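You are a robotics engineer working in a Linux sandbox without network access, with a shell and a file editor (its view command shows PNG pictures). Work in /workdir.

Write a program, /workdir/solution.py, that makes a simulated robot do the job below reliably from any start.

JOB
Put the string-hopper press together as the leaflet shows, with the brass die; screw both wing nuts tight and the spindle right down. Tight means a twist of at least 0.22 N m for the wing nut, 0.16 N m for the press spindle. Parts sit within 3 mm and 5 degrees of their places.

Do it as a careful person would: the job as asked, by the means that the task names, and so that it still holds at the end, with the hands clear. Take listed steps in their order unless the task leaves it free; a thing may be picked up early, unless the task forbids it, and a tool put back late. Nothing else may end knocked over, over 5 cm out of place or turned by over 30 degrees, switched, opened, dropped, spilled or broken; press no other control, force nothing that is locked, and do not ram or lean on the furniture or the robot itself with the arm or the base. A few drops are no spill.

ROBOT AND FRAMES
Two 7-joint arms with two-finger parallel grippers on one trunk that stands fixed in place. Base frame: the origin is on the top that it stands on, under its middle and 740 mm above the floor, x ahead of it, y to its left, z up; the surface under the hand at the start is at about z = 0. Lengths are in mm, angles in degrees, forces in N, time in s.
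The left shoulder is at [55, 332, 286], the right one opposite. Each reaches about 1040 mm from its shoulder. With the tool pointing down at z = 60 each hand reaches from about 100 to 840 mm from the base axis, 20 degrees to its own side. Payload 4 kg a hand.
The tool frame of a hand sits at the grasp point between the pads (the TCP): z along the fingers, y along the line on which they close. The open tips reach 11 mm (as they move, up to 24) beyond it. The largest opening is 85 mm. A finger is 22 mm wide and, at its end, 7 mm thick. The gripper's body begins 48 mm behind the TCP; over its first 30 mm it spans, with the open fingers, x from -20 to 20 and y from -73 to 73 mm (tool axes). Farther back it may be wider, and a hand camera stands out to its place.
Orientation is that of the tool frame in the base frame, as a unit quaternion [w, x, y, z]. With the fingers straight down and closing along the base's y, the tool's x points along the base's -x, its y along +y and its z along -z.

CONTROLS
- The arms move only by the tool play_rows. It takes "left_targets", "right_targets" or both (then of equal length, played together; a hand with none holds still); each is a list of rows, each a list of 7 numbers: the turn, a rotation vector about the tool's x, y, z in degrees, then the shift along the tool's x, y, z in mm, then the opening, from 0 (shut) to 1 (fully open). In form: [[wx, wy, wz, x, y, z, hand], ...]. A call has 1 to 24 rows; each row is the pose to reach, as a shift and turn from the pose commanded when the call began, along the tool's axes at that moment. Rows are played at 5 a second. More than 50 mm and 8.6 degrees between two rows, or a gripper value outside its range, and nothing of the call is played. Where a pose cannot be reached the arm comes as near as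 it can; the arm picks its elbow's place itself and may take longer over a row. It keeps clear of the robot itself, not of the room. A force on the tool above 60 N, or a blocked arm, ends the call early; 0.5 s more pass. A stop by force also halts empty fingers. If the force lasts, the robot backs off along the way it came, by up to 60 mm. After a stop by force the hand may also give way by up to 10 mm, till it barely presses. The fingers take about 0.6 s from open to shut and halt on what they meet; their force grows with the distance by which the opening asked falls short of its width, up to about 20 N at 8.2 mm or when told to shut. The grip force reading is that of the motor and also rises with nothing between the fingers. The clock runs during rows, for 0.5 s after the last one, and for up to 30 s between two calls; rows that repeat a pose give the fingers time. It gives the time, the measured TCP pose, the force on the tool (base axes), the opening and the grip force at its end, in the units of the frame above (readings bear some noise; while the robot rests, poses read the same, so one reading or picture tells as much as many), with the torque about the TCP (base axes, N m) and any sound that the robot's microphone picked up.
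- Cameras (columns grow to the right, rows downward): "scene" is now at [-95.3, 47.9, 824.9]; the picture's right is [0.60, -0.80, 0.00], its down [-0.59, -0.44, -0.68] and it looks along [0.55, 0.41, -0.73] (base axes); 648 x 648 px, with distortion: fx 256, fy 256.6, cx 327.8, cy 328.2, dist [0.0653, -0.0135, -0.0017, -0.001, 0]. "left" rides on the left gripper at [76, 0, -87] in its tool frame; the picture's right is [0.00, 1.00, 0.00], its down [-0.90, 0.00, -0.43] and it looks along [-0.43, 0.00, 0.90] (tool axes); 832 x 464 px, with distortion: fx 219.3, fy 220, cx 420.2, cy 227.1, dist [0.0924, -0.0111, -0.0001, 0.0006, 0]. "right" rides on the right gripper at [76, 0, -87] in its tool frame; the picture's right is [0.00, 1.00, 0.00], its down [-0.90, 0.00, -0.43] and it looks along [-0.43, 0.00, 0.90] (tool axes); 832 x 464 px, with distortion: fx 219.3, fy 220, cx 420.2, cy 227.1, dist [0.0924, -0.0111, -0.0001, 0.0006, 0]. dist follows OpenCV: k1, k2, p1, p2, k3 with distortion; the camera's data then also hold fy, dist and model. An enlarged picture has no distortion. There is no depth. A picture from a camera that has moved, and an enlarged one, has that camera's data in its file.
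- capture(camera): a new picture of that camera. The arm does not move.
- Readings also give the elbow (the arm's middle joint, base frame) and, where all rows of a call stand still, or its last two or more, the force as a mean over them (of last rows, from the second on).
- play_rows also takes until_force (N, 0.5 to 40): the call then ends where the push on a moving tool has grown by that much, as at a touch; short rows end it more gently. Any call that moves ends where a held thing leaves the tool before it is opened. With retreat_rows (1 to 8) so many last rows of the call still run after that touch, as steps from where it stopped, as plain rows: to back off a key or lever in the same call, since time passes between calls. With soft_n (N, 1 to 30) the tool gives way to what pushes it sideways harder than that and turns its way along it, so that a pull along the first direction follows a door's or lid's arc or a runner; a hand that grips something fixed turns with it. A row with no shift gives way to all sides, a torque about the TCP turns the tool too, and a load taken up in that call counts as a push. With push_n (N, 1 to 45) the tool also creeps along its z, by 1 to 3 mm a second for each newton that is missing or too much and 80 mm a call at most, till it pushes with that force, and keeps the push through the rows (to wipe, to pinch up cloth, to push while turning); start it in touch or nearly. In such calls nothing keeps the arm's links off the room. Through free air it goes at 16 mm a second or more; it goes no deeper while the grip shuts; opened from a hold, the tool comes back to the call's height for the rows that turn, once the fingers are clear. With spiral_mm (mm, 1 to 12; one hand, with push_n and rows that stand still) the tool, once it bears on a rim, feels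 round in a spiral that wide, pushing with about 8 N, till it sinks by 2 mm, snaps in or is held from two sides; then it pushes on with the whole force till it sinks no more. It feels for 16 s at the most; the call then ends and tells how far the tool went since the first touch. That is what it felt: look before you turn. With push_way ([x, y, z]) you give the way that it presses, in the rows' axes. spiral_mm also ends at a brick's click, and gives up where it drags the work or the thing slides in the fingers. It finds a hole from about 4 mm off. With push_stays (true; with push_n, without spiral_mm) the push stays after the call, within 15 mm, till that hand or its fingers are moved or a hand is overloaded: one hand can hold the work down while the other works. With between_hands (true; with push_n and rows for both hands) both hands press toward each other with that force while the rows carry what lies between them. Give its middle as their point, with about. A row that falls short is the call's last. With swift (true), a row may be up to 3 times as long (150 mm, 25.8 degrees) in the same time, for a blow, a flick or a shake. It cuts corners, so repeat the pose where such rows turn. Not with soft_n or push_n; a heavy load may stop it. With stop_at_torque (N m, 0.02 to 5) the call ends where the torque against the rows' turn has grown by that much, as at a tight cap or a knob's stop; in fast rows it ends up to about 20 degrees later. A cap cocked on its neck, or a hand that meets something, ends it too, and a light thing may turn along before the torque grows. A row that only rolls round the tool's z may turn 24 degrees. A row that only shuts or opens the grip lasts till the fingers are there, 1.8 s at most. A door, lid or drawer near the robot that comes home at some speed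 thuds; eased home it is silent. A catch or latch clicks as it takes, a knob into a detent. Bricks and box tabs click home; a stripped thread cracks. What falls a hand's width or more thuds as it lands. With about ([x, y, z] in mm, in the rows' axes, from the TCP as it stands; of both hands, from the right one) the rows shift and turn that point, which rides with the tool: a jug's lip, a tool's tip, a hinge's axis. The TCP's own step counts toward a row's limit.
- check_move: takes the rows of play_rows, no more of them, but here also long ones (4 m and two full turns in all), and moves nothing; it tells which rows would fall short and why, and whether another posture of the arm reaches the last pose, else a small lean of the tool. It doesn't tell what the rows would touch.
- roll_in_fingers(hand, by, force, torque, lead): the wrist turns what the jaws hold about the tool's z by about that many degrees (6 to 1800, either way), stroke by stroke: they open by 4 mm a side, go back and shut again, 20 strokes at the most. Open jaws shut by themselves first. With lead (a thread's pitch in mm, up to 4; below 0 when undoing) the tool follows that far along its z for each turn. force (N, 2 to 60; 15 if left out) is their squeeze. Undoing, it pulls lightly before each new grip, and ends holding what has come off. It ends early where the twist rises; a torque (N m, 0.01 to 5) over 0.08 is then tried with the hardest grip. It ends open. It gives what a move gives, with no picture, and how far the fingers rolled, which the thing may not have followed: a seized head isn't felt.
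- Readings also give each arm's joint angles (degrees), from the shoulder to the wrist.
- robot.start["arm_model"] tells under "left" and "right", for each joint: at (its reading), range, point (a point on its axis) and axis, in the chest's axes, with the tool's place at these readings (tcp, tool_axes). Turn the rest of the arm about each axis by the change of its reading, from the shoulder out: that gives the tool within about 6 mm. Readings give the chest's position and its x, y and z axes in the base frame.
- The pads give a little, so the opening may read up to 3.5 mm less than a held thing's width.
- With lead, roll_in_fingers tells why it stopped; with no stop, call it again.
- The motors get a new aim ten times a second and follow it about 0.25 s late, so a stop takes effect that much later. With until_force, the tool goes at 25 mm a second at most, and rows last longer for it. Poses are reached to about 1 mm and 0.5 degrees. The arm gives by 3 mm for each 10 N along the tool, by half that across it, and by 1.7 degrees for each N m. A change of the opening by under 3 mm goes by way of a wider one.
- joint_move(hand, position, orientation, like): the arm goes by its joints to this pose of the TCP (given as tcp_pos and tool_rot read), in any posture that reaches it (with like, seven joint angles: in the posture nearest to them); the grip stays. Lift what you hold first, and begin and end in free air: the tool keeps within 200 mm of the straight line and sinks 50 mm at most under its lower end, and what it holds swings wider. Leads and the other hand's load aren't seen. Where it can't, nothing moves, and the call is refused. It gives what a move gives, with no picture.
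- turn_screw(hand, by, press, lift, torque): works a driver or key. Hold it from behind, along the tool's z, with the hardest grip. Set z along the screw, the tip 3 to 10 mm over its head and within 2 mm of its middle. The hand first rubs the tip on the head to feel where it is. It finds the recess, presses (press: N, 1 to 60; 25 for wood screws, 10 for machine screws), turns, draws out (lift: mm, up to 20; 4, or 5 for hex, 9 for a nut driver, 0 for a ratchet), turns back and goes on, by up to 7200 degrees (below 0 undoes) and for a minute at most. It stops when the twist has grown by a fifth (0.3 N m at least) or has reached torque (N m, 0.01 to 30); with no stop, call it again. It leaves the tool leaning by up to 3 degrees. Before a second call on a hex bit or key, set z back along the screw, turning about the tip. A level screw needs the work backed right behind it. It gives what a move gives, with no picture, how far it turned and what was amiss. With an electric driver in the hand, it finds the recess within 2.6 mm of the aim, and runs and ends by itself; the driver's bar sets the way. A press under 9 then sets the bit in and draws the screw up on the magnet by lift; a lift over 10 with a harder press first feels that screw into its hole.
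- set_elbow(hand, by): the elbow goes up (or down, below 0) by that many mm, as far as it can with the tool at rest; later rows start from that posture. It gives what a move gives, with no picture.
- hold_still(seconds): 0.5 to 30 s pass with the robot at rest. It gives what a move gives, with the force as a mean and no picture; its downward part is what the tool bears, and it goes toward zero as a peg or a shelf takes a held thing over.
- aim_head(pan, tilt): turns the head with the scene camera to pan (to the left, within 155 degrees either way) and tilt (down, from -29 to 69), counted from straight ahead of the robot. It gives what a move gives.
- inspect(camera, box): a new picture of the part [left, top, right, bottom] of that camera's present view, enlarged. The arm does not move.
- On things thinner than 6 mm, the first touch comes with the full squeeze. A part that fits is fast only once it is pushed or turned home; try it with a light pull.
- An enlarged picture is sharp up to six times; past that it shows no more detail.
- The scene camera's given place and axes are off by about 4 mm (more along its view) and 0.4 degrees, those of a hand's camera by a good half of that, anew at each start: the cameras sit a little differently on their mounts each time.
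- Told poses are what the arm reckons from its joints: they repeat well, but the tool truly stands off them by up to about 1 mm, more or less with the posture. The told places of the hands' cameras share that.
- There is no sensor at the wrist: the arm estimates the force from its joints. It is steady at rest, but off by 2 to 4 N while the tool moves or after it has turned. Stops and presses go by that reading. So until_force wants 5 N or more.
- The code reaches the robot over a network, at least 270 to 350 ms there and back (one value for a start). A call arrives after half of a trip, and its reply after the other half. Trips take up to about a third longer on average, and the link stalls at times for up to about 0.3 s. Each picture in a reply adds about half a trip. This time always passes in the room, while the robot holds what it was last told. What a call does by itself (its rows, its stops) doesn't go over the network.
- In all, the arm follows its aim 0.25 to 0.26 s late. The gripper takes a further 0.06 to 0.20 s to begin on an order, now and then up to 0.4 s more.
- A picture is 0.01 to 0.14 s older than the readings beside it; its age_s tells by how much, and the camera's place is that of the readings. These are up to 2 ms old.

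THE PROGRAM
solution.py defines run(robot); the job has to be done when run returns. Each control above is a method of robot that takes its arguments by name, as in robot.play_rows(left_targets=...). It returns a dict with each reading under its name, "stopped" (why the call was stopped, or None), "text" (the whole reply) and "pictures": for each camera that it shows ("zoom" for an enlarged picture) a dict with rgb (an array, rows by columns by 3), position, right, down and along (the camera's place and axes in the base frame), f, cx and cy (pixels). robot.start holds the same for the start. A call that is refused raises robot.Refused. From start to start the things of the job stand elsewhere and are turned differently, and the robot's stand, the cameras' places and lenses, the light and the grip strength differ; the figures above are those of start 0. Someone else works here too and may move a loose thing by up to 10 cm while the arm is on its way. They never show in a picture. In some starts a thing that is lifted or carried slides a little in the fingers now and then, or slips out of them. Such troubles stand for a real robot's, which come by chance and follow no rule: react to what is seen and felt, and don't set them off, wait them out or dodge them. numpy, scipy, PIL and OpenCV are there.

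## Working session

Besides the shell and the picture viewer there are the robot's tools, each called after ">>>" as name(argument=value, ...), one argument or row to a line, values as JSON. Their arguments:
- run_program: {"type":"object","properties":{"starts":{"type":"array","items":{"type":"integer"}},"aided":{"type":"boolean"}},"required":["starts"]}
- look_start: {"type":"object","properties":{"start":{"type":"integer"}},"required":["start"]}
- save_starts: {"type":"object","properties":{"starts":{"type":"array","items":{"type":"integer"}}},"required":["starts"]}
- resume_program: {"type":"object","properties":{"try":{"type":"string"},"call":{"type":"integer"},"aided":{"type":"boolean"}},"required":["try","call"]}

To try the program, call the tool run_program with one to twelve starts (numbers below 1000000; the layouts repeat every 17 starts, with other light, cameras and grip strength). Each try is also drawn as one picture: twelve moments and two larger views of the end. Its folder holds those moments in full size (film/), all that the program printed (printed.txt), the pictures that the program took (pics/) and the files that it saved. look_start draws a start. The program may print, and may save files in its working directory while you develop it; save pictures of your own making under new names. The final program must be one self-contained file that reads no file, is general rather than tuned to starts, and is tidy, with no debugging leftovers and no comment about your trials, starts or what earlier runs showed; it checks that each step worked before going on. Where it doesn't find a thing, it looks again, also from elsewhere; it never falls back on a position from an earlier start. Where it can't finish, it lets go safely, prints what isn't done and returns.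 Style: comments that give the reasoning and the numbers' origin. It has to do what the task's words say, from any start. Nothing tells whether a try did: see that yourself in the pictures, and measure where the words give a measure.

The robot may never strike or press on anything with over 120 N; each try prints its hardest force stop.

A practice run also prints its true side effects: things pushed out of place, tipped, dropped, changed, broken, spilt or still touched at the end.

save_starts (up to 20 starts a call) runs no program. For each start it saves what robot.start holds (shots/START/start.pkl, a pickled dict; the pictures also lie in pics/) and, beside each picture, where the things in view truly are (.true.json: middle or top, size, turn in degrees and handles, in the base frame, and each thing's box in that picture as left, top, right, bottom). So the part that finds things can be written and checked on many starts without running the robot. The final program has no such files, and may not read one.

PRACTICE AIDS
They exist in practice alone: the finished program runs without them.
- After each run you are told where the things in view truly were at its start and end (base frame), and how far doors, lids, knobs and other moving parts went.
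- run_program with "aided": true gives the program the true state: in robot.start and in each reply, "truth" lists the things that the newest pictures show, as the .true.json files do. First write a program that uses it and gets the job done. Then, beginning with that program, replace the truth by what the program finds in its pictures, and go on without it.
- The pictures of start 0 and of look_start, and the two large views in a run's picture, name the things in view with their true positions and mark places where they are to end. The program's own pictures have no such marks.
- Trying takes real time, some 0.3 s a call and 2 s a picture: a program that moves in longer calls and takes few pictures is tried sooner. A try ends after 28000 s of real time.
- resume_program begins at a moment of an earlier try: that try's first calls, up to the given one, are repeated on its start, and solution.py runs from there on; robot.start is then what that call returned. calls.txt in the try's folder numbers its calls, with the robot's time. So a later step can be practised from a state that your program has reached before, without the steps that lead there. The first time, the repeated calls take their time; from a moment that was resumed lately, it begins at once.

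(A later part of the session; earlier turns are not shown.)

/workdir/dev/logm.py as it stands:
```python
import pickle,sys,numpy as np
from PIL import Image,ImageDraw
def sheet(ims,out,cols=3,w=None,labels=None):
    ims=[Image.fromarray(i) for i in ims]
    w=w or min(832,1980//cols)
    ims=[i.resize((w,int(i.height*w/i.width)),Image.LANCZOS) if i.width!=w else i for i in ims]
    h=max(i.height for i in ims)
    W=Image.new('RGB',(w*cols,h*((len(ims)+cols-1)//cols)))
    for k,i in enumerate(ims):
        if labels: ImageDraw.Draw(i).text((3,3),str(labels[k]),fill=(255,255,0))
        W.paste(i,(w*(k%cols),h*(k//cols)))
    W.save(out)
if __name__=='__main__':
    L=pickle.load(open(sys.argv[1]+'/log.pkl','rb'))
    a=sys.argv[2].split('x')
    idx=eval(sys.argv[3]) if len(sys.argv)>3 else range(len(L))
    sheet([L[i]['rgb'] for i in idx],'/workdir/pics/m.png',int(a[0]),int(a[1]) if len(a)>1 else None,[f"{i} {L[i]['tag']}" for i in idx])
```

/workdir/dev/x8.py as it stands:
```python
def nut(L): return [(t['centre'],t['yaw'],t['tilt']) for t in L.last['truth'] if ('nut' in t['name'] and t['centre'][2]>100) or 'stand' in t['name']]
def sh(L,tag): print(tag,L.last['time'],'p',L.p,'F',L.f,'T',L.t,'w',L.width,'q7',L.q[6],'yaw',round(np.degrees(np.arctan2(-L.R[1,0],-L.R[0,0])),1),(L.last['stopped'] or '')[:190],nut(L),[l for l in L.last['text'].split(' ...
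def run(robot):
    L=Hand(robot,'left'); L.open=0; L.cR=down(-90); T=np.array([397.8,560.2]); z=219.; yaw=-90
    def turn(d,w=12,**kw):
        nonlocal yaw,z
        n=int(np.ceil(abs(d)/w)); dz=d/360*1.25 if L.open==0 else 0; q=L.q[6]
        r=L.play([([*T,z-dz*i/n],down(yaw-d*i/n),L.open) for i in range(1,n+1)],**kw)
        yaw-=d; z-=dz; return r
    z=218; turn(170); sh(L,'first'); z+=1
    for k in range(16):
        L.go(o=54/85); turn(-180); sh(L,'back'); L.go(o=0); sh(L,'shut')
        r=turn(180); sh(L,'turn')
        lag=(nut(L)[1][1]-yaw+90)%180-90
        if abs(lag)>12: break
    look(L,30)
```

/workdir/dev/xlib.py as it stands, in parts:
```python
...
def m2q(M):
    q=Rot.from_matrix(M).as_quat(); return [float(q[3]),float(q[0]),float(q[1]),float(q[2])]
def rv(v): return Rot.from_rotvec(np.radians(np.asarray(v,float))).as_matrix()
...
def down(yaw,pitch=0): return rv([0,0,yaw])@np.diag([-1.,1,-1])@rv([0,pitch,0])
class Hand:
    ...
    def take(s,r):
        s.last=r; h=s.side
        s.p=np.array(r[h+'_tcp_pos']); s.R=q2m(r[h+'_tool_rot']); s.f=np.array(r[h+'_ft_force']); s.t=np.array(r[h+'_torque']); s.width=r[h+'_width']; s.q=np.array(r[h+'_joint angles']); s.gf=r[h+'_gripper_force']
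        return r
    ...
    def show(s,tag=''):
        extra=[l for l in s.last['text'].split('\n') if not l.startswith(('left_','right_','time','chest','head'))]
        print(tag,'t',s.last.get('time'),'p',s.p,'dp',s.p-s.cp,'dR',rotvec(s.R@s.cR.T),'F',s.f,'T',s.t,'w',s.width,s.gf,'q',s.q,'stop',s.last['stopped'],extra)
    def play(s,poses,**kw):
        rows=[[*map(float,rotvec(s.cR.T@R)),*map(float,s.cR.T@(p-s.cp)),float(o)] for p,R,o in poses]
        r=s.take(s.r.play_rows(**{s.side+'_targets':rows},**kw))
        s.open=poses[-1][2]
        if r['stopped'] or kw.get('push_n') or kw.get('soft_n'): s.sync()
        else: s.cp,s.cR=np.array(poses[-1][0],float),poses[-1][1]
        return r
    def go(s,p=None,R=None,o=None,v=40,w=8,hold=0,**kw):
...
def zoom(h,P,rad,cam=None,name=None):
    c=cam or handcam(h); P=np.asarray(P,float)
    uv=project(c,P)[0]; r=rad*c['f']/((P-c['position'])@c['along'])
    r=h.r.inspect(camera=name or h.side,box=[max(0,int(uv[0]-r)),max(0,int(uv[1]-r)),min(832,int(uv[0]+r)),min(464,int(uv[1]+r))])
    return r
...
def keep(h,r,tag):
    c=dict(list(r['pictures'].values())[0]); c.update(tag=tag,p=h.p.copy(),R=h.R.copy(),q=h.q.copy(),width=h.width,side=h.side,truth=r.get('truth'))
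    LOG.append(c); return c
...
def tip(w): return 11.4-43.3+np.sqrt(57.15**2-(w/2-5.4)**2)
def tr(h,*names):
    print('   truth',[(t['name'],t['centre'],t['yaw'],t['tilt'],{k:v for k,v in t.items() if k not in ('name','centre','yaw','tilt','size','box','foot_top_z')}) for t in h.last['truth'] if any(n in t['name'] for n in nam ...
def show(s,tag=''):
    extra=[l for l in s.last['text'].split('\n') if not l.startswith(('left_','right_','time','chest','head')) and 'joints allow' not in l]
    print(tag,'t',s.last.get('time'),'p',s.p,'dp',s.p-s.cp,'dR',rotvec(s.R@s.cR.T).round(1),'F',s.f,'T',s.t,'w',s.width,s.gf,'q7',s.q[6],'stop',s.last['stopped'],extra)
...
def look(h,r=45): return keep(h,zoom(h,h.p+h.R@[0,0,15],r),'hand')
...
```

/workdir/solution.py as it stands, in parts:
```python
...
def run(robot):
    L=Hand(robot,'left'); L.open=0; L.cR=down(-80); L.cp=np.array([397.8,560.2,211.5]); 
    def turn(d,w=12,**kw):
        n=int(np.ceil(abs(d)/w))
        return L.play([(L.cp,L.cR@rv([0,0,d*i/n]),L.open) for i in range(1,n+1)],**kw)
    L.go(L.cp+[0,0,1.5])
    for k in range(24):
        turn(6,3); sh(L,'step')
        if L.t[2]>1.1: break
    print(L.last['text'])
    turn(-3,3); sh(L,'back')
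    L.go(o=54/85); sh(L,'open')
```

>>> resume_program(
  try="014_start19",
  call=149,
  aided=true,
)

```text
start 19: the program ran to its end; ended at 336 s after 20 calls; force stops 0; side effects: none; picture: runs/015_start19/film.png
truly, at the start (base frame, mm): press stand middle [407.0, 489.0, 97.0], turned -83.0 degrees; brass die middle [438.0, 776.0, 8.0], turned 157.0 degrees; press barrel middle [509.0, 703.0, 28.0], turned 13.0 degrees; wooden piston middle [538.0, 612.0, 36.0], turned -102.0 degrees; press bridge middle [498.0, 356.0, 11.0], turned 47.0 degrees; wing nut middle [192.0, 515.0, 12.0], turned 9.0 degrees; wing nut middle [241.0, 436.0, 12.0], turned 157.0 degrees; press spindle middle [295.0, 198.0, 13.0], turned 69.0 degrees; leaflet middle [252.0, -122.0, 133.0], turned -136.0 degrees; spindle holder middle [318.0, 325.0, 26.0], turned -135.0 degrees; brown mailer tuck flap middle [166.0, 4.0, 2.0], turned to -0.0 degrees (shut 90.0, open 0.0); brown mailer left lid wing middle [184.0, 137.0, 2.0], turned to 0.0 degrees (shut 90.0, open 0.0); leaflet middle [615.0, 216.0, 133.0], turned -136.0 degrees; star die middle [626.0, 548.0, 8.0], turned 45.0 degrees; brown mailer lid middle [108.0, 62.0, 2.0], turned to -0.0 degrees (shut 90.0, open 0.0); brown mailer left back ear middle [129.0, 206.0, 2.0], turned to 0.0 degrees (shut 90.0, open 0.0)
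truly, at the end (base frame, mm): press stand middle [407.0, 489.0, 97.0], turned -83.0 degrees; brass die middle [407.0, 489.0, 74.0], turned 130.0 degrees; press barrel middle [407.0, 489.0, 97.0], turned -15.0 degrees; wooden piston middle [407.0, 489.0, 105.0], turned -130.0 degrees; press bridge middle [407.0, 489.0, 180.0], turned 96.0 degrees; wing nut middle [398.0, 560.0, 197.0], turned 34.0 degrees; wing nut middle [241.0, 436.0, 12.0], turned 157.0 degrees; press spindle middle [295.0, 198.0, 13.0], turned 69.0 degrees; star die middle [626.0, 548.0, 8.0], turned 45.0 degrees; spindle holder middle [318.0, 325.0, 26.0], turned -135.0 degrees; leaflet middle [252.0, -122.0, 133.0], turned -136.0 degrees; lotus knob middle [665.0, 714.0, 27.0], turned 45.0 degrees; leaflet middle [615.0, 216.0, 133.0], turned -136.0 degrees; brown mailer left inner wall middle [123.0, 321.0, 2.0], turned to 0.0 degrees (shut 90.0, open 0.0); oil cup middle [698.0, 785.0, 14.0], turned -150.0 degrees
truly, parts that move: brown mailer tuck flap turns from 90 (shut) to 0 (open) degrees: -0 at the start, -0 to -0 on the way, -0 at the end; brown mailer left lid wing turns from 90 (shut) to 0 (open) degrees: 0 at the start, 0 to 0 on the way, 0 at the end; brown mailer lid turns from 90 (shut) to 0 (open) degrees: -0 at the start, -0 to -0 on the way, -0 at the end; brown mailer left back ear turns from 90 (shut) to 0 (open) degrees: 0 at the start, 0 to 0 on the way, 0 at the end; brown mailer left inner wall turns from 90 (shut) to 0 (open) degrees: 0 at the start, 0 to 0 on the way, 0 at the end; brown mailer left wall top turns from 90 (shut) to 0 (open) degrees: 0 at the start, 0 to 0 on the way, 0 at the end
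, 0)] []
step 324.8 p [397.5 560.  213. ] F [-1.9  3.4 -0.9] T [-0.13 -0.07  0.22] w 17.9 q7 -3.2 yaw -139.7  [([407.0, 489.0, 97.0], -83.0, 0), ([398.0, 560.0, 197.0], 68.0, 0)] []
step 326.0 p [397.6 560.1 213. ] F [-1.3  2.6 -0.3] T [-0.11 -0.05  0.47] w 18.2 q7 2.1 yaw -145.6  [([407.0, 489.0, 97.0], -83.0, 0), ([398.0, 560.0, 197.0], 65.0, 0)] []
step 327.2 p [397.6 560.1 213. ] F [ 0.1  0.4 -0.9] T [ 0.1  -0.03  0.49] w 18.2 q7 7.3 yaw -151.2  [([407.0, 489.0, 97.0], -83.0, 0), ([398.0, 560.0, 197.0], 60.0, 0)] []
step 328.4 p [397.7 560.1 213. ] F [ 0.9 -0.3 -0.3] T [0.1  0.15 0.5 ] w 18.2 q7 12.7 yaw -157.0  [([407.0, 489.0, 97.0], -83.0, 0), ([398.0, 560.0, 197.0], 55.0, 0)] []
step 329.6 p [397.7 560.2 213. ] F [ 1.8 -0.8  0.7] T [0.08 0.   0.66] w 18.6 q7 18.3 yaw -162.9  [([407.0, 489.0, 97.0], -83.0, 0), ([398.0, 560.0, 197.0], 50.0, 0)] []
step 330.8 p [397.7 560.2 213. ] F [ 2.4 -1.2 -2. ] T [ 0.3  -0.02  0.83] w 19.4 q7 23.5 yaw -168.5  [([407.0, 489.0, 97.0], -83.0, 0), ([398.0, 560.0, 197.0], 45.0, 0)] []
step 332.0 p [397.7 560.2 213. ] F [ 2.6 -1.5 -4.5] T [ 0.24 -0.06  1.01] w 19.8 q7 28.8 yaw -174.2  [([407.0, 489.0, 97.0], -83.0, 0), ([398.0, 560.0, 197.0], 40.0, 0)] []
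step 333.3 p [397.7 560.2 213. ] F [ 0.3 -1.   1.5] T [-0.2   0.16  1.11] w 20.1 q7 34.3 yaw 179.8  [([407.0, 489.0, 97.0], -83.0, 0), ([398.0, 560.0, 197.0], 34.0, 0)] []
time: 333.3
left_tcp_pos: [397.7, 560.2, 213.0]
left_tool_rot: [0.0, 1.0, -0.002, 0.001]
left_ft_force: [0.3, -1.0, 1.5]
left_torque: [-0.2, 0.16, 1.11]
left_width: 20.1
left_gripper_force: 27.8
left_joint angles: [-35.4, 19.2, -1.1, 101.6, 0.3, 59.1, 34.3]
left_elbow: [169.1, 414.1, 683.1]
right_tcp_pos: [419.7, -200.5, 379.8]
right_tool_rot: [-0.001, 0.0, 1.0, 0.0]
right_ft_force: [0.3, 0.7, 0.1]
right_torque: [-0.01, 0.12, -0.03]
right_width: 85.1
right_gripper_force: 0.1
right_joint angles: [23.7, 9.3, 5.0, 82.9, -0.8, 88.0, 161.3]
right_elbow: [125.0, -308.1, 701.2]
left joints allow a turn about the tool's z of: [210.0, -280.0]
chest position: [-0.1, 0.2, 285.8]
chest axes: [[1.0, 0.0, 0.0], [0.0, 1.0, 0.0], [0.0, 0.0, 1.0]]
head pan, tilt: [44.3, 47.4]
back 334.3 p [397.7 560.2 213. ] F [-0.1  0.  -1.9] T [-0.01 -0.14  0.45] w 18.6 q7 32.8 yaw -178.6  [([407.0, 489.0, 97.0], -83.0, 0), ([398.0, 560.0, 197.0], 34.0, 0)] []
open 335.6 p [397.7 560.2 213. ] F [-0.3  0.7 -1. ] T [-0.09 -0.11  0.09] w 54.0 q7 33.2 yaw -179.0  [([407.0, 489.0, 97.0], -83.0, 0), ([398.0, 560.0, 197.0], 34.0, 0)] []
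```

```bash
cd /workdir; grep -E '^(step|back|open)' runs/015_start19/printed.txt | sed 's/\.0,/,/g' | cut -c1-290
```

```text
step 313.4 p [397.6 560.  212.5] F [ 0.8  0.9 -1.4] T [-0.06  0.01  0.11] w 18.6 q7 -52.3 yaw -86.1  [([407, 489, 97.0], -83, 0), ([398, 560, 197.0], 87, 0)] []
step 314.7 p [397.6 560.  212.5] F [ 0.8  0.5 -1.6] T [-0.18  0.04  0.15] w 18.6 q7 -46.8 yaw -91.9  [([407, 489, 97.0], -83, 0), ([398, 560, 197.0], 81, 0)] []
step 315.9 p [397.7 560.  212.5] F [ 0.8  1.8 -0.9] T [-0.2   0.12  0.21] w 18.6 q7 -42.0 yaw -97.9  [([407, 489, 97.0], -83, 0), ([398, 560, 197.0], 76, 0)] []
step 317.1 p [397.7 560.  212.6] F [ 0.   1.5 -1.6] T [-0.21 -0.1   0.3 ] w 18.6 q7 -36.3 yaw -104.0  [([407, 489, 97.0], -83, 0), ([398, 560, 197.0], 75, 0)] []
step 318.3 p [397.6 559.9 212.7] F [-0.2  1.5 -1.6] T [-0.16 -0.04  0.1 ] w 18.6 q7 -30.9 yaw -110.0  [([407, 489, 97.0], -83, 0), ([398, 560, 197.0], 74, 0)] []
step 319.6 p [397.5 560.  212.9] F [-0.7  1.3 -1.8] T [-0.15 -0.18  0.08] w 18.6 q7 -24.8 yaw -116.0  [([407, 489, 97.0], -83, 0), ([398, 560, 197.0], 74, 0)] []
step 320.9 p [397.5 560.  213. ] F [-1.   2.   0.2] T [-0.26 -0.12  0.03] w 17.9 q7 -19.2 yaw -122.2  [([407, 489, 97.0], -83, 0), ([398, 560, 197.0], 74, 0)] []
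step 322.1 p [397.5 560.1 213. ] F [-0.3  2.5  1. ] T [-0.29 -0.02  0.18] w 17.5 q7 -14.0 yaw -127.9  [([407, 489, 97.0], -83, 0), ([398, 560, 197.0], 74, 0)] []
step 323.4 p [397.4 560.  213. ] F [-0.2  2.2  0.2] T [-0.22 -0.02  0.17] w 17.5 q7 -8.6 yaw -133.7  [([407, 489, 97.0], -83, 0), ([398, 560, 197.0], 71, 0)] []
step 324.8 p [397.5 560.  213. ] F [-1.9  3.4 -0.9] T [-0.13 -0.07  0.22] w 17.9 q7 -3.2 yaw -139.7  [([407, 489, 97.0], -83, 0), ([398, 560, 197.0], 68, 0)] []
step 326.0 p [397.6 560.1 213. ] F [-1.3  2.6 -0.3] T [-0.11 -0.05  0.47] w 18.2 q7 2.1 yaw -145.6  [([407, 489, 97.0], -83, 0), ([398, 560, 197.0], 65, 0)] []
step 327.2 p [397.6 560.1 213. ] F [ 0.1  0.4 -0.9] T [ 0.1  -0.03  0.49] w 18.2 q7 7.3 yaw -151.2  [([407, 489, 97.0], -83, 0), ([398, 560, 197.0], 60, 0)] []
step 328.4 p [397.7 560.1 213. ] F [ 0.9 -0.3 -0.3] T [0.1  0.15 0.5 ] w 18.2 q7 12.7 yaw -157.0  [([407, 489, 97.0], -83, 0), ([398, 560, 197.0], 55, 0)] []
step 329.6 p [397.7 560.2 213. ] F [ 1.8 -0.8  0.7] T [0.08 0.   0.66] w 18.6 q7 18.3 yaw -162.9  [([407, 489, 97.0], -83, 0), ([398, 560, 197.0], 50, 0)] []
step 330.8 p [397.7 560.2 213. ] F [ 2.4 -1.2 -2. ] T [ 0.3  -0.02  0.83] w 19.4 q7 23.5 yaw -168.5  [([407, 489, 97.0], -83, 0), ([398, 560, 197.0], 45, 0)] []
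step 332.0 p [397.7 560.2 213. ] F [ 2.6 -1.5 -4.5] T [ 0.24 -0.06  1.01] w 19.8 q7 28.8 yaw -174.2  [([407, 489, 97.0], -83, 0), ([398, 560, 197.0], 40, 0)] []
step 333.3 p [397.7 560.2 213. ] F [ 0.3 -1.   1.5] T [-0.2   0.16  1.11] w 20.1 q7 34.3 yaw 179.8  [([407, 489, 97.0], -83, 0), ([398, 560, 197.0], 34, 0)] []
back 334.3 p [397.7 560.2 213. ] F [-0.1  0.  -1.9] T [-0.01 -0.14  0.45] w 18.6 q7 32.8 yaw -178.6  [([407, 489, 97.0], -83, 0), ([398, 560, 197.0], 34, 0)] []
open 335.6 p [397.7 560.2 213. ] F [-0.3  0.7 -1. ] T [-0.09 -0.11  0.09] w 54.0 q7 33.2 yaw -179.0  [([407, 489, 97.0], -83, 0), ([398, 560, 197.0], 34, 0)] []
```

```bash
cd /workdir/dev && cat > x10.py <<'EOF'
def run(robot):
    L=Hand(robot,'left'); S=np.array([406.5,488.5])
    L.go([*L.cp[:2],300])
    # spindle frame
    x=rv([0,0,69])[:,0]; d=rv([0,0,159])[:,0]; z=-d*np.cos(np.radians(5.7))-np.array([0,0,np.sin(np.radians(5.7))]); Rs=np.c_[x,np.cross(z,x),z]; ps=np.array([295,198,12.7])-45*z
    al=70
    R=down(159,-(95.7-al)); print('tool z',R[:,2],'angle',np.degrees(np.arccos(-R[:,2]@z)))
    P=ps+33*z-R[:,2]*(tip(14)-8)
    L.go([*P[:2],300],R,o=40/85,v=25,w=6); L.show('a'); L.go(P+[0,0,70],v=25); keep(L,zoom(L,ps+45*z,60),'sp')
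    L.go(P+[0,0,20],v=15); L.go(P,v=4); L.show('at'); L.go(o=0,hold=1); L.show('grip'); look(L,50)
    L.go([*P[:2],320],v=20); L.show('up'); look(L,50); tr(L,'press spindle')
    R2=down(-30,-al); G=R.T@Rs; g=R.T@(ps-P); print('spindle axis',R2@G[:,2])
    Q=np.array([*S,191])-R2@g
    r=L.take(robot.joint_move(hand='left',position=list(map(float,Q+[0,0,80])),orientation=m2q(R2))); L.cp=Q+[0,0,80]; L.cR=R2; L.show('jm'); look(L,60); tr(L,'press spindle')
    L.go(Q+[0,0,8],v=10); L.show('over'); look(L,50); tr(L,'press spindle')
    L.go(Q+[0,0,-12],v=1.5,until_force=6); L.show('down'); look(L,50); tr(L,'press spindle')
    L.go(o=30/85,hold=3); L.show('open'); look(L,50); tr(L,'press spindle')
    L.go(L.cp-40*R2[:,2],v=8); L.show('back'); look(L,50); tr(L,'press spindle')
EOF
cat xlib.py x10.py > ../solution.py; tail -2 ../runs/015_start19/calls.txt
```

```text
168 334.3 s play_rows
169 335.6 s play_rows
```

>>> resume_program(
  try="015_start19",
  call=169,
  aided=true,
)

```text
start 19: the program ran to its end; ended at 371 s after 20 calls; force stops 0; side effects: none; picture: runs/016_start19/film.png
truly, at the start (base frame, mm): press stand middle [407.0, 489.0, 97.0], turned -83.0 degrees; brass die middle [438.0, 776.0, 8.0], turned 157.0 degrees; press barrel middle [509.0, 703.0, 28.0], turned 13.0 degrees; wooden piston middle [538.0, 612.0, 36.0], turned -102.0 degrees; press bridge middle [498.0, 356.0, 11.0], turned 47.0 degrees; wing nut middle [192.0, 515.0, 12.0], turned 9.0 degrees; wing nut middle [241.0, 436.0, 12.0], turned 157.0 degrees; press spindle middle [295.0, 198.0, 13.0], turned 69.0 degrees; leaflet middle [252.0, -122.0, 133.0], turned -136.0 degrees; spindle holder middle [318.0, 325.0, 26.0], turned -135.0 degrees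; brown mailer tuck flap middle [166.0, 4.0, 2.0], turned to -0.0 degrees (shut 90.0, open 0.0); brown mailer left lid wing middle [184.0, 137.0, 2.0], turned to 0.0 degrees (shut 90.0, open 0.0); leaflet middle [615.0, 216.0, 133.0], turned -136.0 degrees; star die middle [626.0, 548.0, 8.0], turned 45.0 degrees; brown mailer lid middle [108.0, 62.0, 2.0], turned to -0.0 degrees (shut 90.0, open 0.0); brown mailer left back ear middle [129.0, 206.0, 2.0], turned to 0.0 degrees (shut 90.0, open 0.0)
truly, at the end (base frame, mm): press stand middle [407.0, 489.0, 97.0], turned -83.0 degrees; brass die middle [407.0, 489.0, 74.0], turned 130.0 degrees; press barrel middle [407.0, 489.0, 97.0], turned -15.0 degrees; wooden piston middle [407.0, 489.0, 105.0], turned -130.0 degrees; press bridge middle [407.0, 489.0, 180.0], turned 96.0 degrees; wing nut middle [398.0, 560.0, 197.0], turned 34.0 degrees; wing nut middle [239.0, 429.0, 12.0], turned 154.0 degrees; press spindle middle [226.0, 495.0, 13.0], turned -12.0 degrees; spindle holder middle [318.0, 325.0, 26.0], turned -135.0 degrees; star die middle [626.0, 548.0, 8.0], turned 45.0 degrees; leaflet middle [252.0, -122.0, 133.0], turned -136.0 degrees; brown mailer left inner wall middle [123.0, 321.0, 2.0], turned to 0.0 degrees (shut 90.0, open 0.0); brown mailer left wall top middle [99.0, 297.0, 2.0], turned to 0.0 degrees (shut 90.0, open 0.0); oil cup middle [589.0, 775.0, 14.0], turned -105.0 degrees; lotus knob middle [665.0, 714.0, 27.0], turned 45.0 degrees; oil cup middle [531.0, 839.0, 14.0], turned -160.0 degrees
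truly, parts that move: brown mailer tuck flap turns from 90 (shut) to 0 (open) degrees: -0 at the start, -0 to -0 on the way, -0 at the end; brown mailer left lid wing turns from 90 (shut) to 0 (open) degrees: 0 at the start, 0 to 0 on the way, 0 at the end; brown mailer lid turns from 90 (shut) to 0 (open) degrees: -0 at the start, -0 to -0 on the way, -0 at the end; brown mailer left back ear turns from 90 (shut) to 0 (open) degrees: 0 at the start, 0 to 0 on the way, 0 at the end; brown mailer left inner wall turns from 90 (shut) to 0 (open) degrees: 0 at the start, 0 to 0 on the way, 0 at the end; brown mailer left wall top turns from 90 (shut) to 0 (open) degrees: 0 at the start, 0 to 0 on the way, 0 at the end; brown mailer left outer wall turns from 90 (shut) to 0 (open) degrees: -0 at the start, -0 to -0 on the way, -0 at the end
tool z [-0.4   0.16 -0.9 ] angle 70.0
a t 341.2 p [289.2 198.2 299.7] dp [-1.63 -1.4  -0.3 ] dR [ 0.4  0.1 -0.1] F [ 0.1  3.1 -0.3] T [-0.28 -0.01  0.18] w 39.9 0.0 q7 -13.3 stop None []
at t 348.0 p [289.6 199.   28.6] dp [-1.23 -0.6  -0.82] dR [ 0.3  0.1 -0.1] F [0.2 0.2 1.3] T [ 0.14 -0.01  0.03] w 39.9 0.0 q7 -19.8 stop None []
grip t 349.6 p [289.6 199.   28.8] dp [-1.23 -0.6  -0.62] dR [ 0.3  0.  -0.1] F [-0.1  0.1  1.8] T [ 0.14 -0.07  0.05] w 13.7 28.3 q7 -19.8 stop None []
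up t 353.9 p [289.5 199.2 319.7] dp [-1.33 -0.4  -0.3 ] dR [ 0.3  0.1 -0.1] F [0.5 1.  0.1] T [-0.06 -0.05  0.08] w 13.7 27.9 q7 -12.6 stop None []
   truth [('press spindle', [295.0, 197.0, 304.0], 69.0, 96, {})]
spindle axis [-0.56  0.32 -0.77]
jm t 358.9 p [374.4 500.6 252.6] dp [ 0.29 -6.6   0.99] dR [-1.5  0.  -0.3] F [ -3.3 -11.9   2.6] T [-0.4   0.03  0.07] w 13.7 28.2 q7 -17.3 stop None []
   truth [('press spindle', [381.0, 497.0, 237.0], -120.0, 141, {})]
over t 361.9 p [373.8 506.9 202.1] dp [-0.31 -0.3  22.49] dR [-0.3 -3.5 -0. ] F [-8.2  4.1 45.8] T [-0.01 -0.87 -0.09] w 13.7 27.7 q7 -3.1 stop None []
   truth [('press spindle', [380.0, 504.0, 187.0], -117.0, 143, {})]
down t 364.7 p [373.8 507.2 201.9] dp [0. 0. 0.] dR [0. 0. 0.] F [-0.9 -0.1  2. ] T [-0.05 -0.11  0.14] w 13.7 28.0 q7 -1.8 stop stopped in row 8 (left hand): the force on the tool changed by as much as was asked; the commanded pose now lies on the row's line, as far along as the tool got ["stopped in row 8 (left hand): the force on the tool changed by as much as was asked; the commanded pose now lies on the row's line, as far along as the tool got"]
   truth [('press spindle', [381.0, 504.0, 187.0], -116.0, 145, {})]
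open t 367.8 p [373.9 507.3 201.9] dp [0.1 0.1 0. ] dR [0.1 0.1 0.1] F [-0.9 -0.9 -0.1] T [ 0.02 -0.04  0.21] w 30.4 0.1 q7 -1.9 stop None []
   truth [('press spindle', [226.0, 495.0, 13.0], -12.0, 96, {})]
back t 370.2 p [340.8 526.2 214.4] dp [-0.45  0.21 -1.18] dR [-0.   0.2  0.1] F [-0.1 -1.8 -0.7] T [ 0.11 -0.07  0.09] w 30.4 0.1 q7 -4.0 stop None []
   truth [('press spindle', [226.0, 495.0, 13.0], -12.0, 96, {})]
```

```bash
cd /workdir; python3 dev/logm.py runs/016_start19 3x600; tail -9 runs/016_start19/calls.txt
```

```text
181 359.3 s inspect
182 361.9 s play_rows
183 362.2 s inspect
184 364.7 s play_rows
185 365.0 s inspect
186 367.8 s play_rows
187 368.2 s inspect
188 370.2 s play_rows
189 370.5 s inspect
```

View /workdir/pics/m.png

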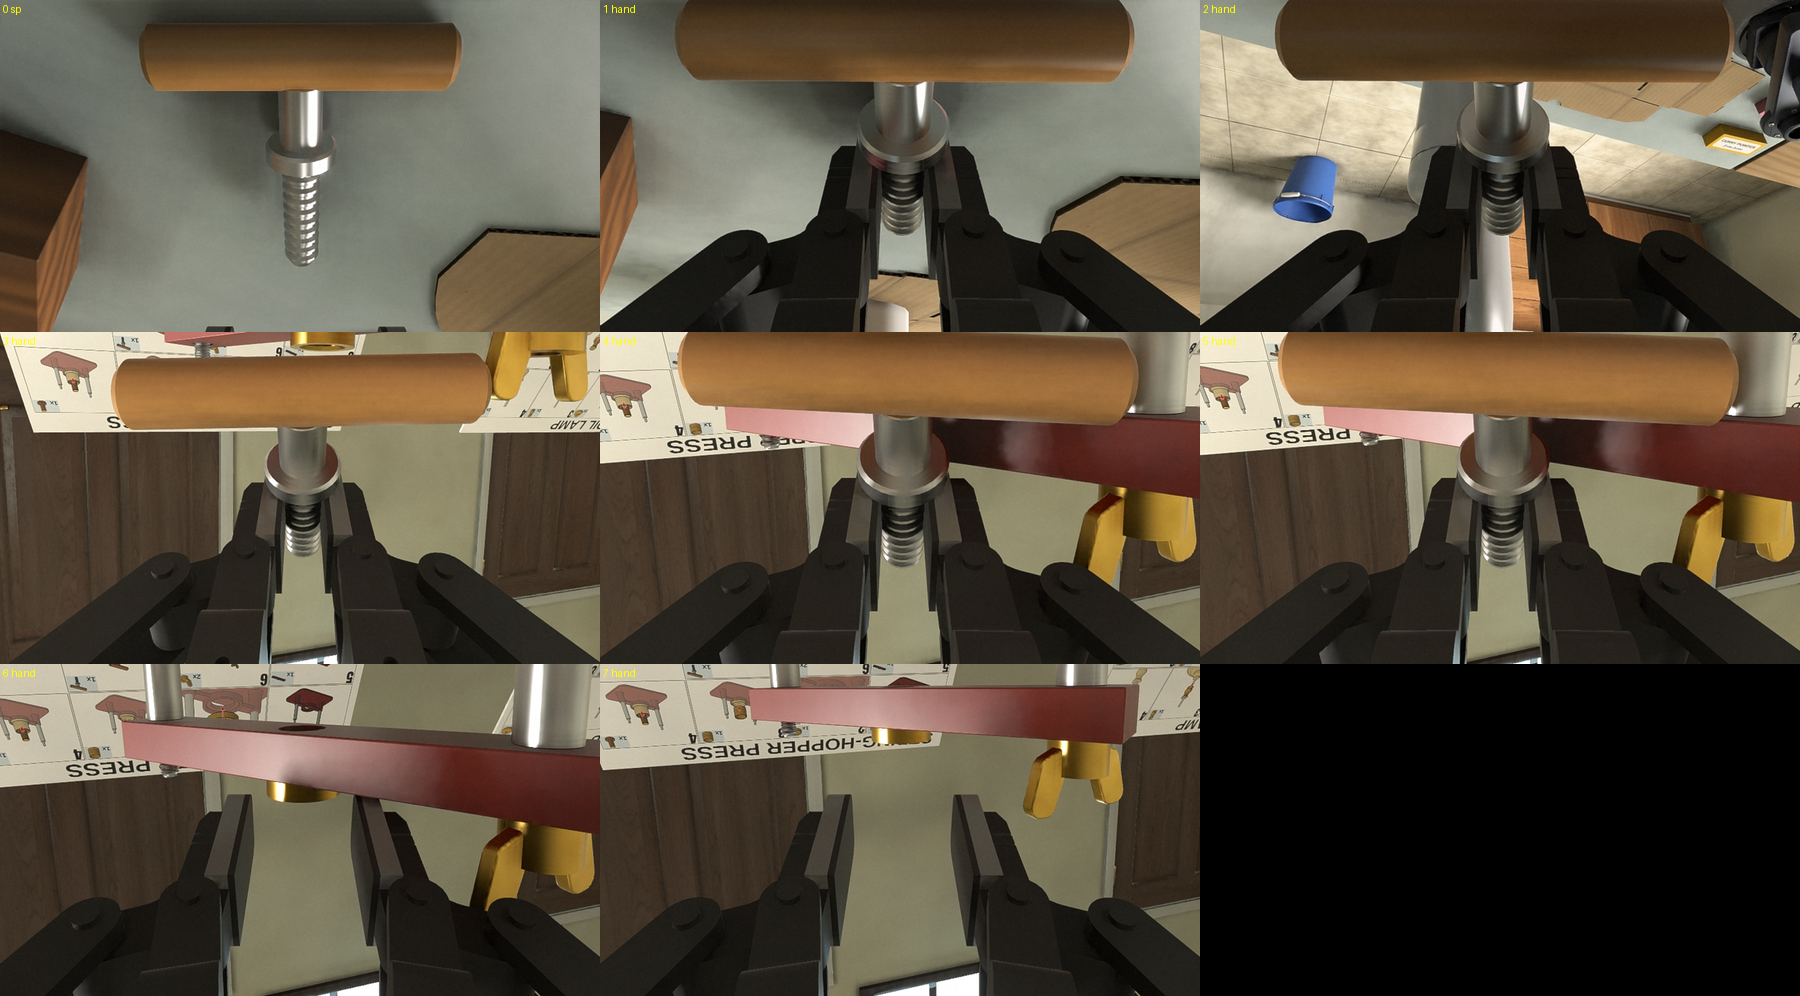

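```bash
cd /workdir/dev && python3 - <<'EOF'
s=open('x10.py').read().split('\n')
s=[l for l in s if not l.strip().startswith(('L.go([*L.cp[:2],300])','L.go([*P','L.go(P'))]
s='\n'.join(s).replace('down(-30,-al)','down(150,al)').replace("L=Hand(robot,'left');","L=Hand(robot,'left'); L.open=0;")
open('x11.py','w').write(s)
EOF
cat xlib.py x11.py > ../solution.py; grep joint_move ../runs/016_start19/calls.txt
```

```text
180 358.9 s joint_move
```

>>> resume_program(
  try="016_start19",
  call=179,
  aided=true,
)

```text
start 19: the program ran to its end; ended at 373 s after 10 calls; force stops 0; side effects: none; picture: runs/017_start19/film.png
truly, at the start (base frame, mm): press stand middle [407.0, 489.0, 97.0], turned -83.0 degrees; brass die middle [438.0, 776.0, 8.0], turned 157.0 degrees; press barrel middle [509.0, 703.0, 28.0], turned 13.0 degrees; wooden piston middle [538.0, 612.0, 36.0], turned -102.0 degrees; press bridge middle [498.0, 356.0, 11.0], turned 47.0 degrees; wing nut middle [192.0, 515.0, 12.0], turned 9.0 degrees; wing nut middle [241.0, 436.0, 12.0], turned 157.0 degrees; press spindle middle [295.0, 198.0, 13.0], turned 69.0 degrees; leaflet middle [252.0, -122.0, 133.0], turned -136.0 degrees; spindle holder middle [318.0, 325.0, 26.0], turned -135.0 degrees; brown mailer tuck flap middle [166.0, 4.0, 2.0], turned to -0.0 degrees (shut 90.0, open 0.0); brown mailer left lid wing middle [184.0, 137.0, 2.0], turned to 0.0 degrees (shut 90.0, open 0.0); leaflet middle [615.0, 216.0, 133.0], turned -136.0 degrees; star die middle [626.0, 548.0, 8.0], turned 45.0 degrees; brown mailer lid middle [108.0, 62.0, 2.0], turned to -0.0 degrees (shut 90.0, open 0.0); brown mailer left back ear middle [129.0, 206.0, 2.0], turned to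 0.0 degrees (shut 90.0, open 0.0)
truly, at the end (base frame, mm): press stand middle [407.0, 489.0, 97.0], turned -83.0 degrees; brass die middle [407.0, 489.0, 74.0], turned 130.0 degrees; press barrel middle [407.0, 489.0, 97.0], turned -15.0 degrees; wooden piston middle [407.0, 488.0, 105.0], turned -130.0 degrees; press bridge middle [407.0, 489.0, 180.0], turned 96.0 degrees; wing nut middle [398.0, 560.0, 197.0], turned 34.0 degrees; wing nut middle [241.0, 436.0, 12.0], turned 157.0 degrees; press spindle middle [407.0, 489.0, 199.0], turned 66.0 degrees; spindle holder middle [318.0, 325.0, 26.0], turned -135.0 degrees; star die middle [626.0, 548.0, 8.0], turned 45.0 degrees; leaflet middle [252.0, -122.0, 133.0], turned -136.0 degrees; brown mailer left inner wall middle [123.0, 321.0, 2.0], turned to 0.0 degrees (shut 90.0, open 0.0); brown mailer left wall top middle [99.0, 297.0, 2.0], turned to 0.0 degrees (shut 90.0, open 0.0); leaflet middle [615.0, 216.0, 133.0], turned -136.0 degrees; oil cup middle [589.0, 775.0, 14.0], turned -105.0 degrees; lotus knob middle [665.0, 714.0, 27.0], turned 45.0 degrees
truly, parts that move: brown mailer tuck flap turns from 90 (shut) to 0 (open) degrees: -0 at the start, -0 to -0 on the way, -0 at the end; brown mailer left lid wing turns from 90 (shut) to 0 (open) degrees: 0 at the start, 0 to 0 on the way, 0 at the end; brown mailer lid turns from 90 (shut) to 0 (open) degrees: -0 at the start, -0 to -0 on the way, -0 at the end; brown mailer left back ear turns from 90 (shut) to 0 (open) degrees: 0 at the start, 0 to 0 on the way, 0 at the end; brown mailer left inner wall turns from 90 (shut) to 0 (open) degrees: 0 at the start, 0 to 0 on the way, 0 at the end; brown mailer left wall top turns from 90 (shut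) to 0 (open) degrees: 0 at the start, 0 to 0 on the way, 0 at the end; brown mailer left outer wall turns from 90 (shut) to 0 (open) degrees: -0 at the start, -0 to -0 on the way, -0 at the end
tool z [-0.4   0.16 -0.9 ] angle 70.0
spindle axis [-0.  0.  1.]
jm t 360.8 p [392.9 496.2 309.1] dp [ 0.42 -0.39 -0.79] dR [-0.  -0.3  0.2] F [-1.7  1.4  1.3] T [-0.11  0.22  0.1 ] w 13.7 27.9 q7 43.4 stop None []
   truth [('press spindle', [406.0, 488.0, 317.0], 60.0, 0, {})]
over t 363.6 p [392.4 496.7 237.7] dp [-0.08  0.11 -0.19] dR [-0.  -0.3  0.2] F [-1.4  2.2 -0.2] T [-0.33  0.03  0.14] w 13.7 28.0 q7 47.6 stop None []
   truth [('press spindle', [406.0, 489.0, 245.0], 60.0, 0, {})]
down t 367.8 p [392.8 496.9 217.9] dp [0.32 0.31 0.01] dR [ 0.1 -0.1  0.1] F [ 0.  -0.7 -0.6] T [ 0.15 -0.12  0.15] w 13.7 27.5 q7 48.9 stop None []
   truth [('press spindle', [406.0, 489.0, 225.0], 60.0, 0, {})]
open t 370.1 p [392.7 496.9 218. ] dp [0.22 0.31 0.11] dR [ 0.1 -0.1  0.1] F [-0.3 -1.2  0.6] T [ 0.18 -0.08  0.12] w 30.4 0.1 q7 48.9 stop None []
   truth [('press spindle', [407.0, 489.0, 199.0], 66.0, 0, {})]
back t 372.4 p [359.4 515.  231.5] dp [-0.53 -0.39 -0.07] dR [ 0.  -0.1  0.2] F [ 1.1 -1.4  1.2] T [ 0.24  0.16 -0.05] w 30.4 0.1 q7 51.7 stop None []
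   truth [('press spindle', [407.0, 489.0, 199.0], 66.0, 0, {})]
```

```bash
cd /workdir; python3 dev/logm.py runs/017_start19 3x600; tail -9 runs/017_start19/calls.txt
```

```text
181 361.1 s inspect
182 363.6 s play_rows
183 364.0 s inspect
184 367.8 s play_rows
185 368.1 s inspect
186 370.1 s play_rows
187 370.4 s inspect
188 372.4 s play_rows
189 372.7 s inspect
```

View /workdir/pics/m.png

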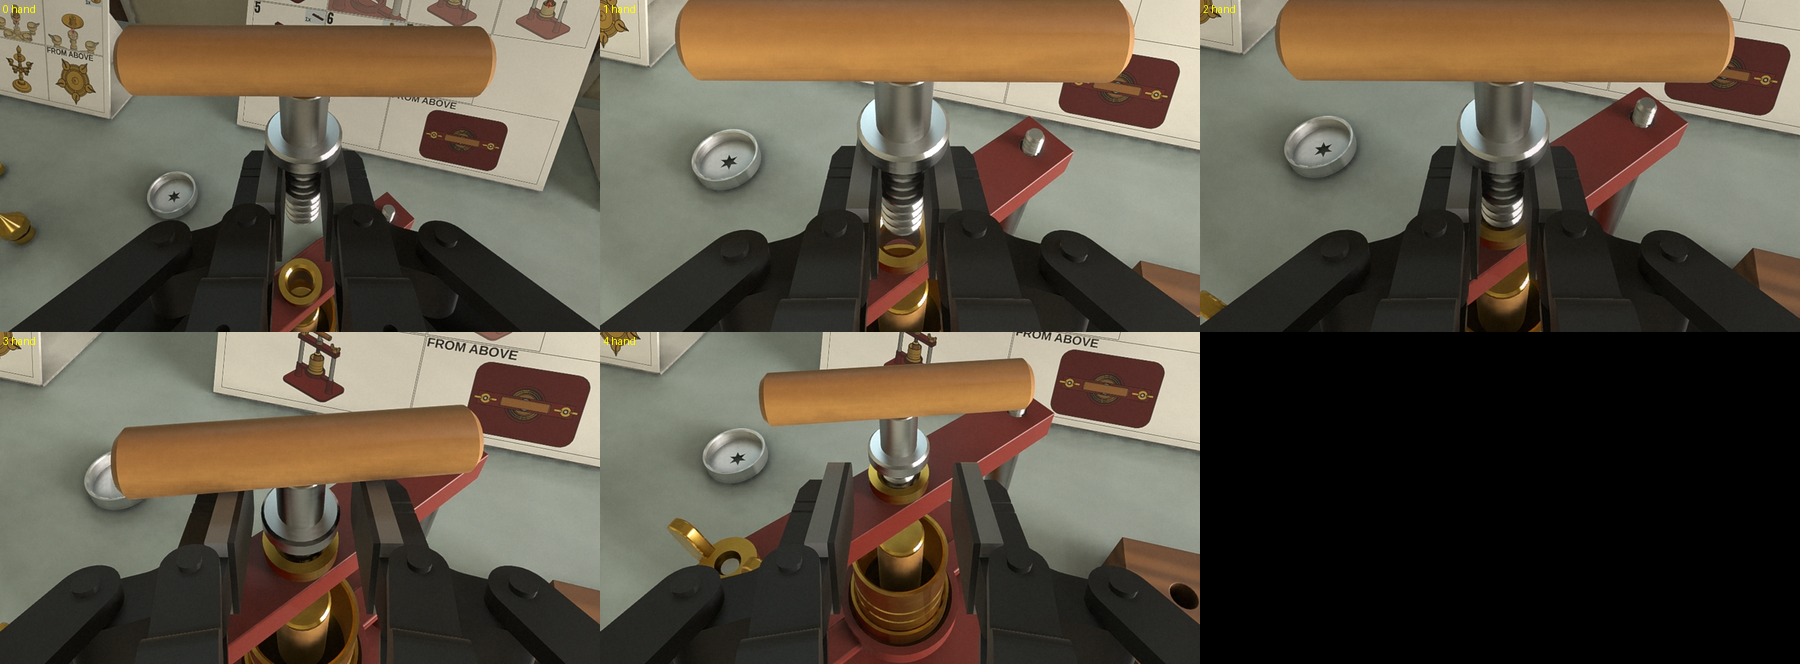

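```bash
cd /workdir/dev && head -2 x8.py | sed "s/'nut' in t/'press spindle' in t/" > x12.py && cat >> x12.py <<'EOF'
def run(robot):
    L=Hand(robot,'left'); S=np.array([406.5,488.5])
    def turn(d,w=12,**kw):
        n=int(np.ceil(abs(d)/w)); dz=d/360*4 if L.open==0 else 0
        return L.play([(L.cp-[0,0,dz*i/n],L.cR@rv([0,0,d*i/n]),L.open) for i in range(1,n+1)],**kw)
    L.go(L.cp+[0,0,90]); L.go([*S,320],down(-114),o=36/85,w=6); sh(L,'top')
    z=154+81-6+tip(18); L.go([*S,z],v=8); L.go(o=0); sh(L,'shut')
    for k in range(5):
        turn(180); sh(L,'turn'); L.go(o=36/85); L.go(L.cp+[0,0,22],v=12,hold=1); turn(-180); L.go(L.cp-[0,0,22],v=8); L.go(o=0); sh(L,'shut')
    for k in range(24):
        turn(8,4); sh(L,'step')
        if L.t[2]>.9: break
    print([l for l in L.last['text'].split('\n') if not l.startswith(('left','right'))])
    L.go(o=36/85); L.go(L.cp+[0,0,42],v=12); sh(L,'off'); look(L,60)
EOF
cat xlib.py x12.py > ../solution.py
```

```text
(no output)
```

>>> resume_program(
  try="017_start19",
  call=189,
  aided=true,
)

```text
start 19: the program ran to its end; ended at 484 s after 61 calls; force stops 0; side effects: none; picture: runs/018_start19/film.png
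truly, at the start (base frame, mm): press stand middle [407.0, 489.0, 97.0], turned -83.0 degrees; brass die middle [438.0, 776.0, 8.0], turned 157.0 degrees; press barrel middle [509.0, 703.0, 28.0], turned 13.0 degrees; wooden piston middle [538.0, 612.0, 36.0], turned -102.0 degrees; press bridge middle [498.0, 356.0, 11.0], turned 47.0 degrees; wing nut middle [192.0, 515.0, 12.0], turned 9.0 degrees; wing nut middle [241.0, 436.0, 12.0], turned 157.0 degrees; press spindle middle [295.0, 198.0, 13.0], turned 69.0 degrees; leaflet middle [252.0, -122.0, 133.0], turned -136.0 degrees; spindle holder middle [318.0, 325.0, 26.0], turned -135.0 degrees; brown mailer tuck flap middle [166.0, 4.0, 2.0], turned to -0.0 degrees (shut 90.0, open 0.0); brown mailer left lid wing middle [184.0, 137.0, 2.0], turned to 0.0 degrees (shut 90.0, open 0.0); leaflet middle [615.0, 216.0, 133.0], turned -136.0 degrees; star die middle [626.0, 548.0, 8.0], turned 45.0 degrees; brown mailer lid middle [108.0, 62.0, 2.0], turned to -0.0 degrees (shut 90.0, open 0.0); brown mailer left back ear middle [129.0, 206.0, 2.0], turned to 0.0 degrees (shut 90.0, open 0.0)
truly, at the end (base frame, mm): press stand middle [407.0, 488.0, 97.0], turned -83.0 degrees; brass die middle [407.0, 489.0, 74.0], turned 130.0 degrees; press barrel middle [407.0, 489.0, 97.0], turned -15.0 degrees; wooden piston middle [407.0, 488.0, 105.0], turned -130.0 degrees; press bridge middle [407.0, 489.0, 180.0], turned 97.0 degrees; wing nut middle [398.0, 560.0, 197.0], turned 34.0 degrees; wing nut middle [241.0, 436.0, 12.0], turned 157.0 degrees; press spindle middle [407.0, 489.0, 194.0], turned 54.0 degrees; spindle holder middle [318.0, 325.0, 26.0], turned -135.0 degrees; leaflet middle [252.0, -122.0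, 133.0], turned -136.0 degrees; star die middle [626.0, 548.0, 8.0], turned 45.0 degrees; leaflet middle [615.0, 216.0, 133.0], turned -136.0 degrees; lotus knob middle [665.0, 714.0, 27.0], turned 45.0 degrees; brown mailer left inner wall middle [123.0, 321.0, 2.0], turned to 0.0 degrees (shut 90.0, open 0.0); oil cup middle [589.0, 775.0, 14.0], turned -105.0 degrees
truly, parts that move: brown mailer tuck flap turns from 90 (shut) to 0 (open) degrees: -0 at the start, -0 to -0 on the way, -0 at the end; brown mailer left lid wing turns from 90 (shut) to 0 (open) degrees: 0 at the start, 0 to 0 on the way, 0 at the end; brown mailer lid turns from 90 (shut) to 0 (open) degrees: -0 at the start, -0 to -0 on the way, -0 at the end; brown mailer left back ear turns from 90 (shut) to 0 (open) degrees: 0 at the start, 0 to 0 on the way, 0 at the end; brown mailer left inner wall turns from 90 (shut) to 0 (open) degrees: 0 at the start, 0 to 0 on the way, 0 at the end; brown mailer left wall top turns from 90 (shut) to 0 (open) degrees: 0 at the start, 0 to 0 on the way, 0 at the end; brown mailer left outer wall turns from 90 (shut) to 0 (open) degrees: -0 at the start, -0 to -0 on the way, -0 at the end
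 -0.14] w 17.5 q7 61.3 yaw 150.0  [([407.0, 489.0, 97.0], -83.0, 0), ([407.0, 489.0, 194.0], 150.0, 0)] []
step 466.1 p [406.3 489.8 243.4] F [-1.4  2.4  2.3] T [ 0.37  0.14 -0.1 ] w 17.5 q7 68.7 yaw 142.2  [([407.0, 489.0, 97.0], -83.0, 0), ([407.0, 489.0, 194.0], 142.0, 0)] []
step 467.3 p [406.4 489.8 243.4] F [-2.1  2.1  2.9] T [ 0.33  0.09 -0.13] w 17.5 q7 76.5 yaw 133.8  [([407.0, 489.0, 97.0], -83.0, 0), ([407.0, 489.0, 194.0], 134.0, 0)] []
step 468.5 p [406.4 489.9 243.3] F [-1.9  1.4  1.2] T [ 0.32  0.12 -0.13] w 17.5 q7 83.9 yaw 126.0  [([407.0, 489.0, 97.0], -83.0, 0), ([407.0, 489.0, 194.0], 126.0, 0)] []
step 469.7 p [406.5 489.9 243.3] F [-0.5  1.9  1.3] T [ 0.53 -0.02 -0.24] w 17.5 q7 91.5 yaw 118.2  [([407.0, 489.0, 97.0], -83.0, 0), ([407.0, 489.0, 194.0], 118.0, 0)] []
step 470.9 p [406.5 489.9 243.2] F [0.  2.2 1.3] T [ 0.47  0.25 -0.23] w 17.5 q7 99.0 yaw 110.1  [([407.0, 489.0, 97.0], -83.0, 0), ([407.0, 489.0, 194.0], 110.0, 0)] []
step 472.1 p [406.6 489.9 243.2] F [0.8 2.7 1.4] T [ 0.41  0.34 -0.11] w 17.5 q7 106.7 yaw 102.0  [([407.0, 489.0, 97.0], -83.0, 0), ([407.0, 489.0, 194.0], 102.0, 0)] []
step 473.3 p [406.7 490.  243.2] F [-0.7  2.8  1.8] T [ 0.45  0.03 -0.09] w 17.5 q7 114.9 yaw 94.2  [([407.0, 488.0, 97.0], -83.0, 0), ([407.0, 489.0, 194.0], 94.0, 0)] []
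step 474.6 p [406.7 490.  243.1] F [-1.1  1.9  1.6] T [ 0.54  0.1  -0.18] w 17.5 q7 122.5 yaw 86.1  [([407.0, 488.0, 97.0], -83.0, 0), ([407.0, 489.0, 194.0], 86.0, 0)] []
step 475.8 p [406.8 489.8 243.3] F [0.4 0.9 1.9] T [ 0.61  0.25 -0.19] w 17.5 q7 130.1 yaw 78.0  [([407.0, 488.0, 97.0], -83.0, 0), ([407.0, 489.0, 194.0], 78.0, 0)] []
step 477.0 p [406.8 489.8 243.2] F [-0.9  1.6  1.4] T [ 0.45  0.14 -0.16] w 17.5 q7 137.5 yaw 70.2  [([407.0, 488.0, 97.0], -83.0, 0), ([407.0, 489.0, 194.0], 70.0, 0)] []
step 478.2 p [406.9 489.8 243.2] F [-1.4  1.   4. ] T [ 0.59  0.14 -0.13] w 17.5 q7 145.2 yaw 62.1  [([407.0, 488.0, 97.0], -83.0, 0), ([407.0, 489.0, 194.0], 62.0, 0)] []
step 479.5 p [407.  489.8 243.1] F [-1.7  0.7  4.2] T [ 0.77  0.12 -0.19] w 17.5 q7 152.9 yaw 54.1  [([407.0, 488.0, 97.0], -83.0, 0), ([407.0, 489.0, 194.0], 54.0, 0)] []
['time: 479.5', 'chest position: [-0.1, 0.2, 285.8]', 'chest axes: [[1.0, 0.0, 0.0001], [0.0, 1.0, 0.0], [-0.0001, 0.0, 1.0]]', 'head pan, tilt: [44.3, 47.4]']
off 482.9 p [407.2 488.8 283.6] F [ 2.8 -2.6  0.7] T [ 0.58  0.44 -0.34] w 35.7 q7 152.3 yaw 54.0  [([407.0, 488.0, 97.0], -83.0, 0), ([407.0, 489.0, 194.0], 54.0, 0)] []
```

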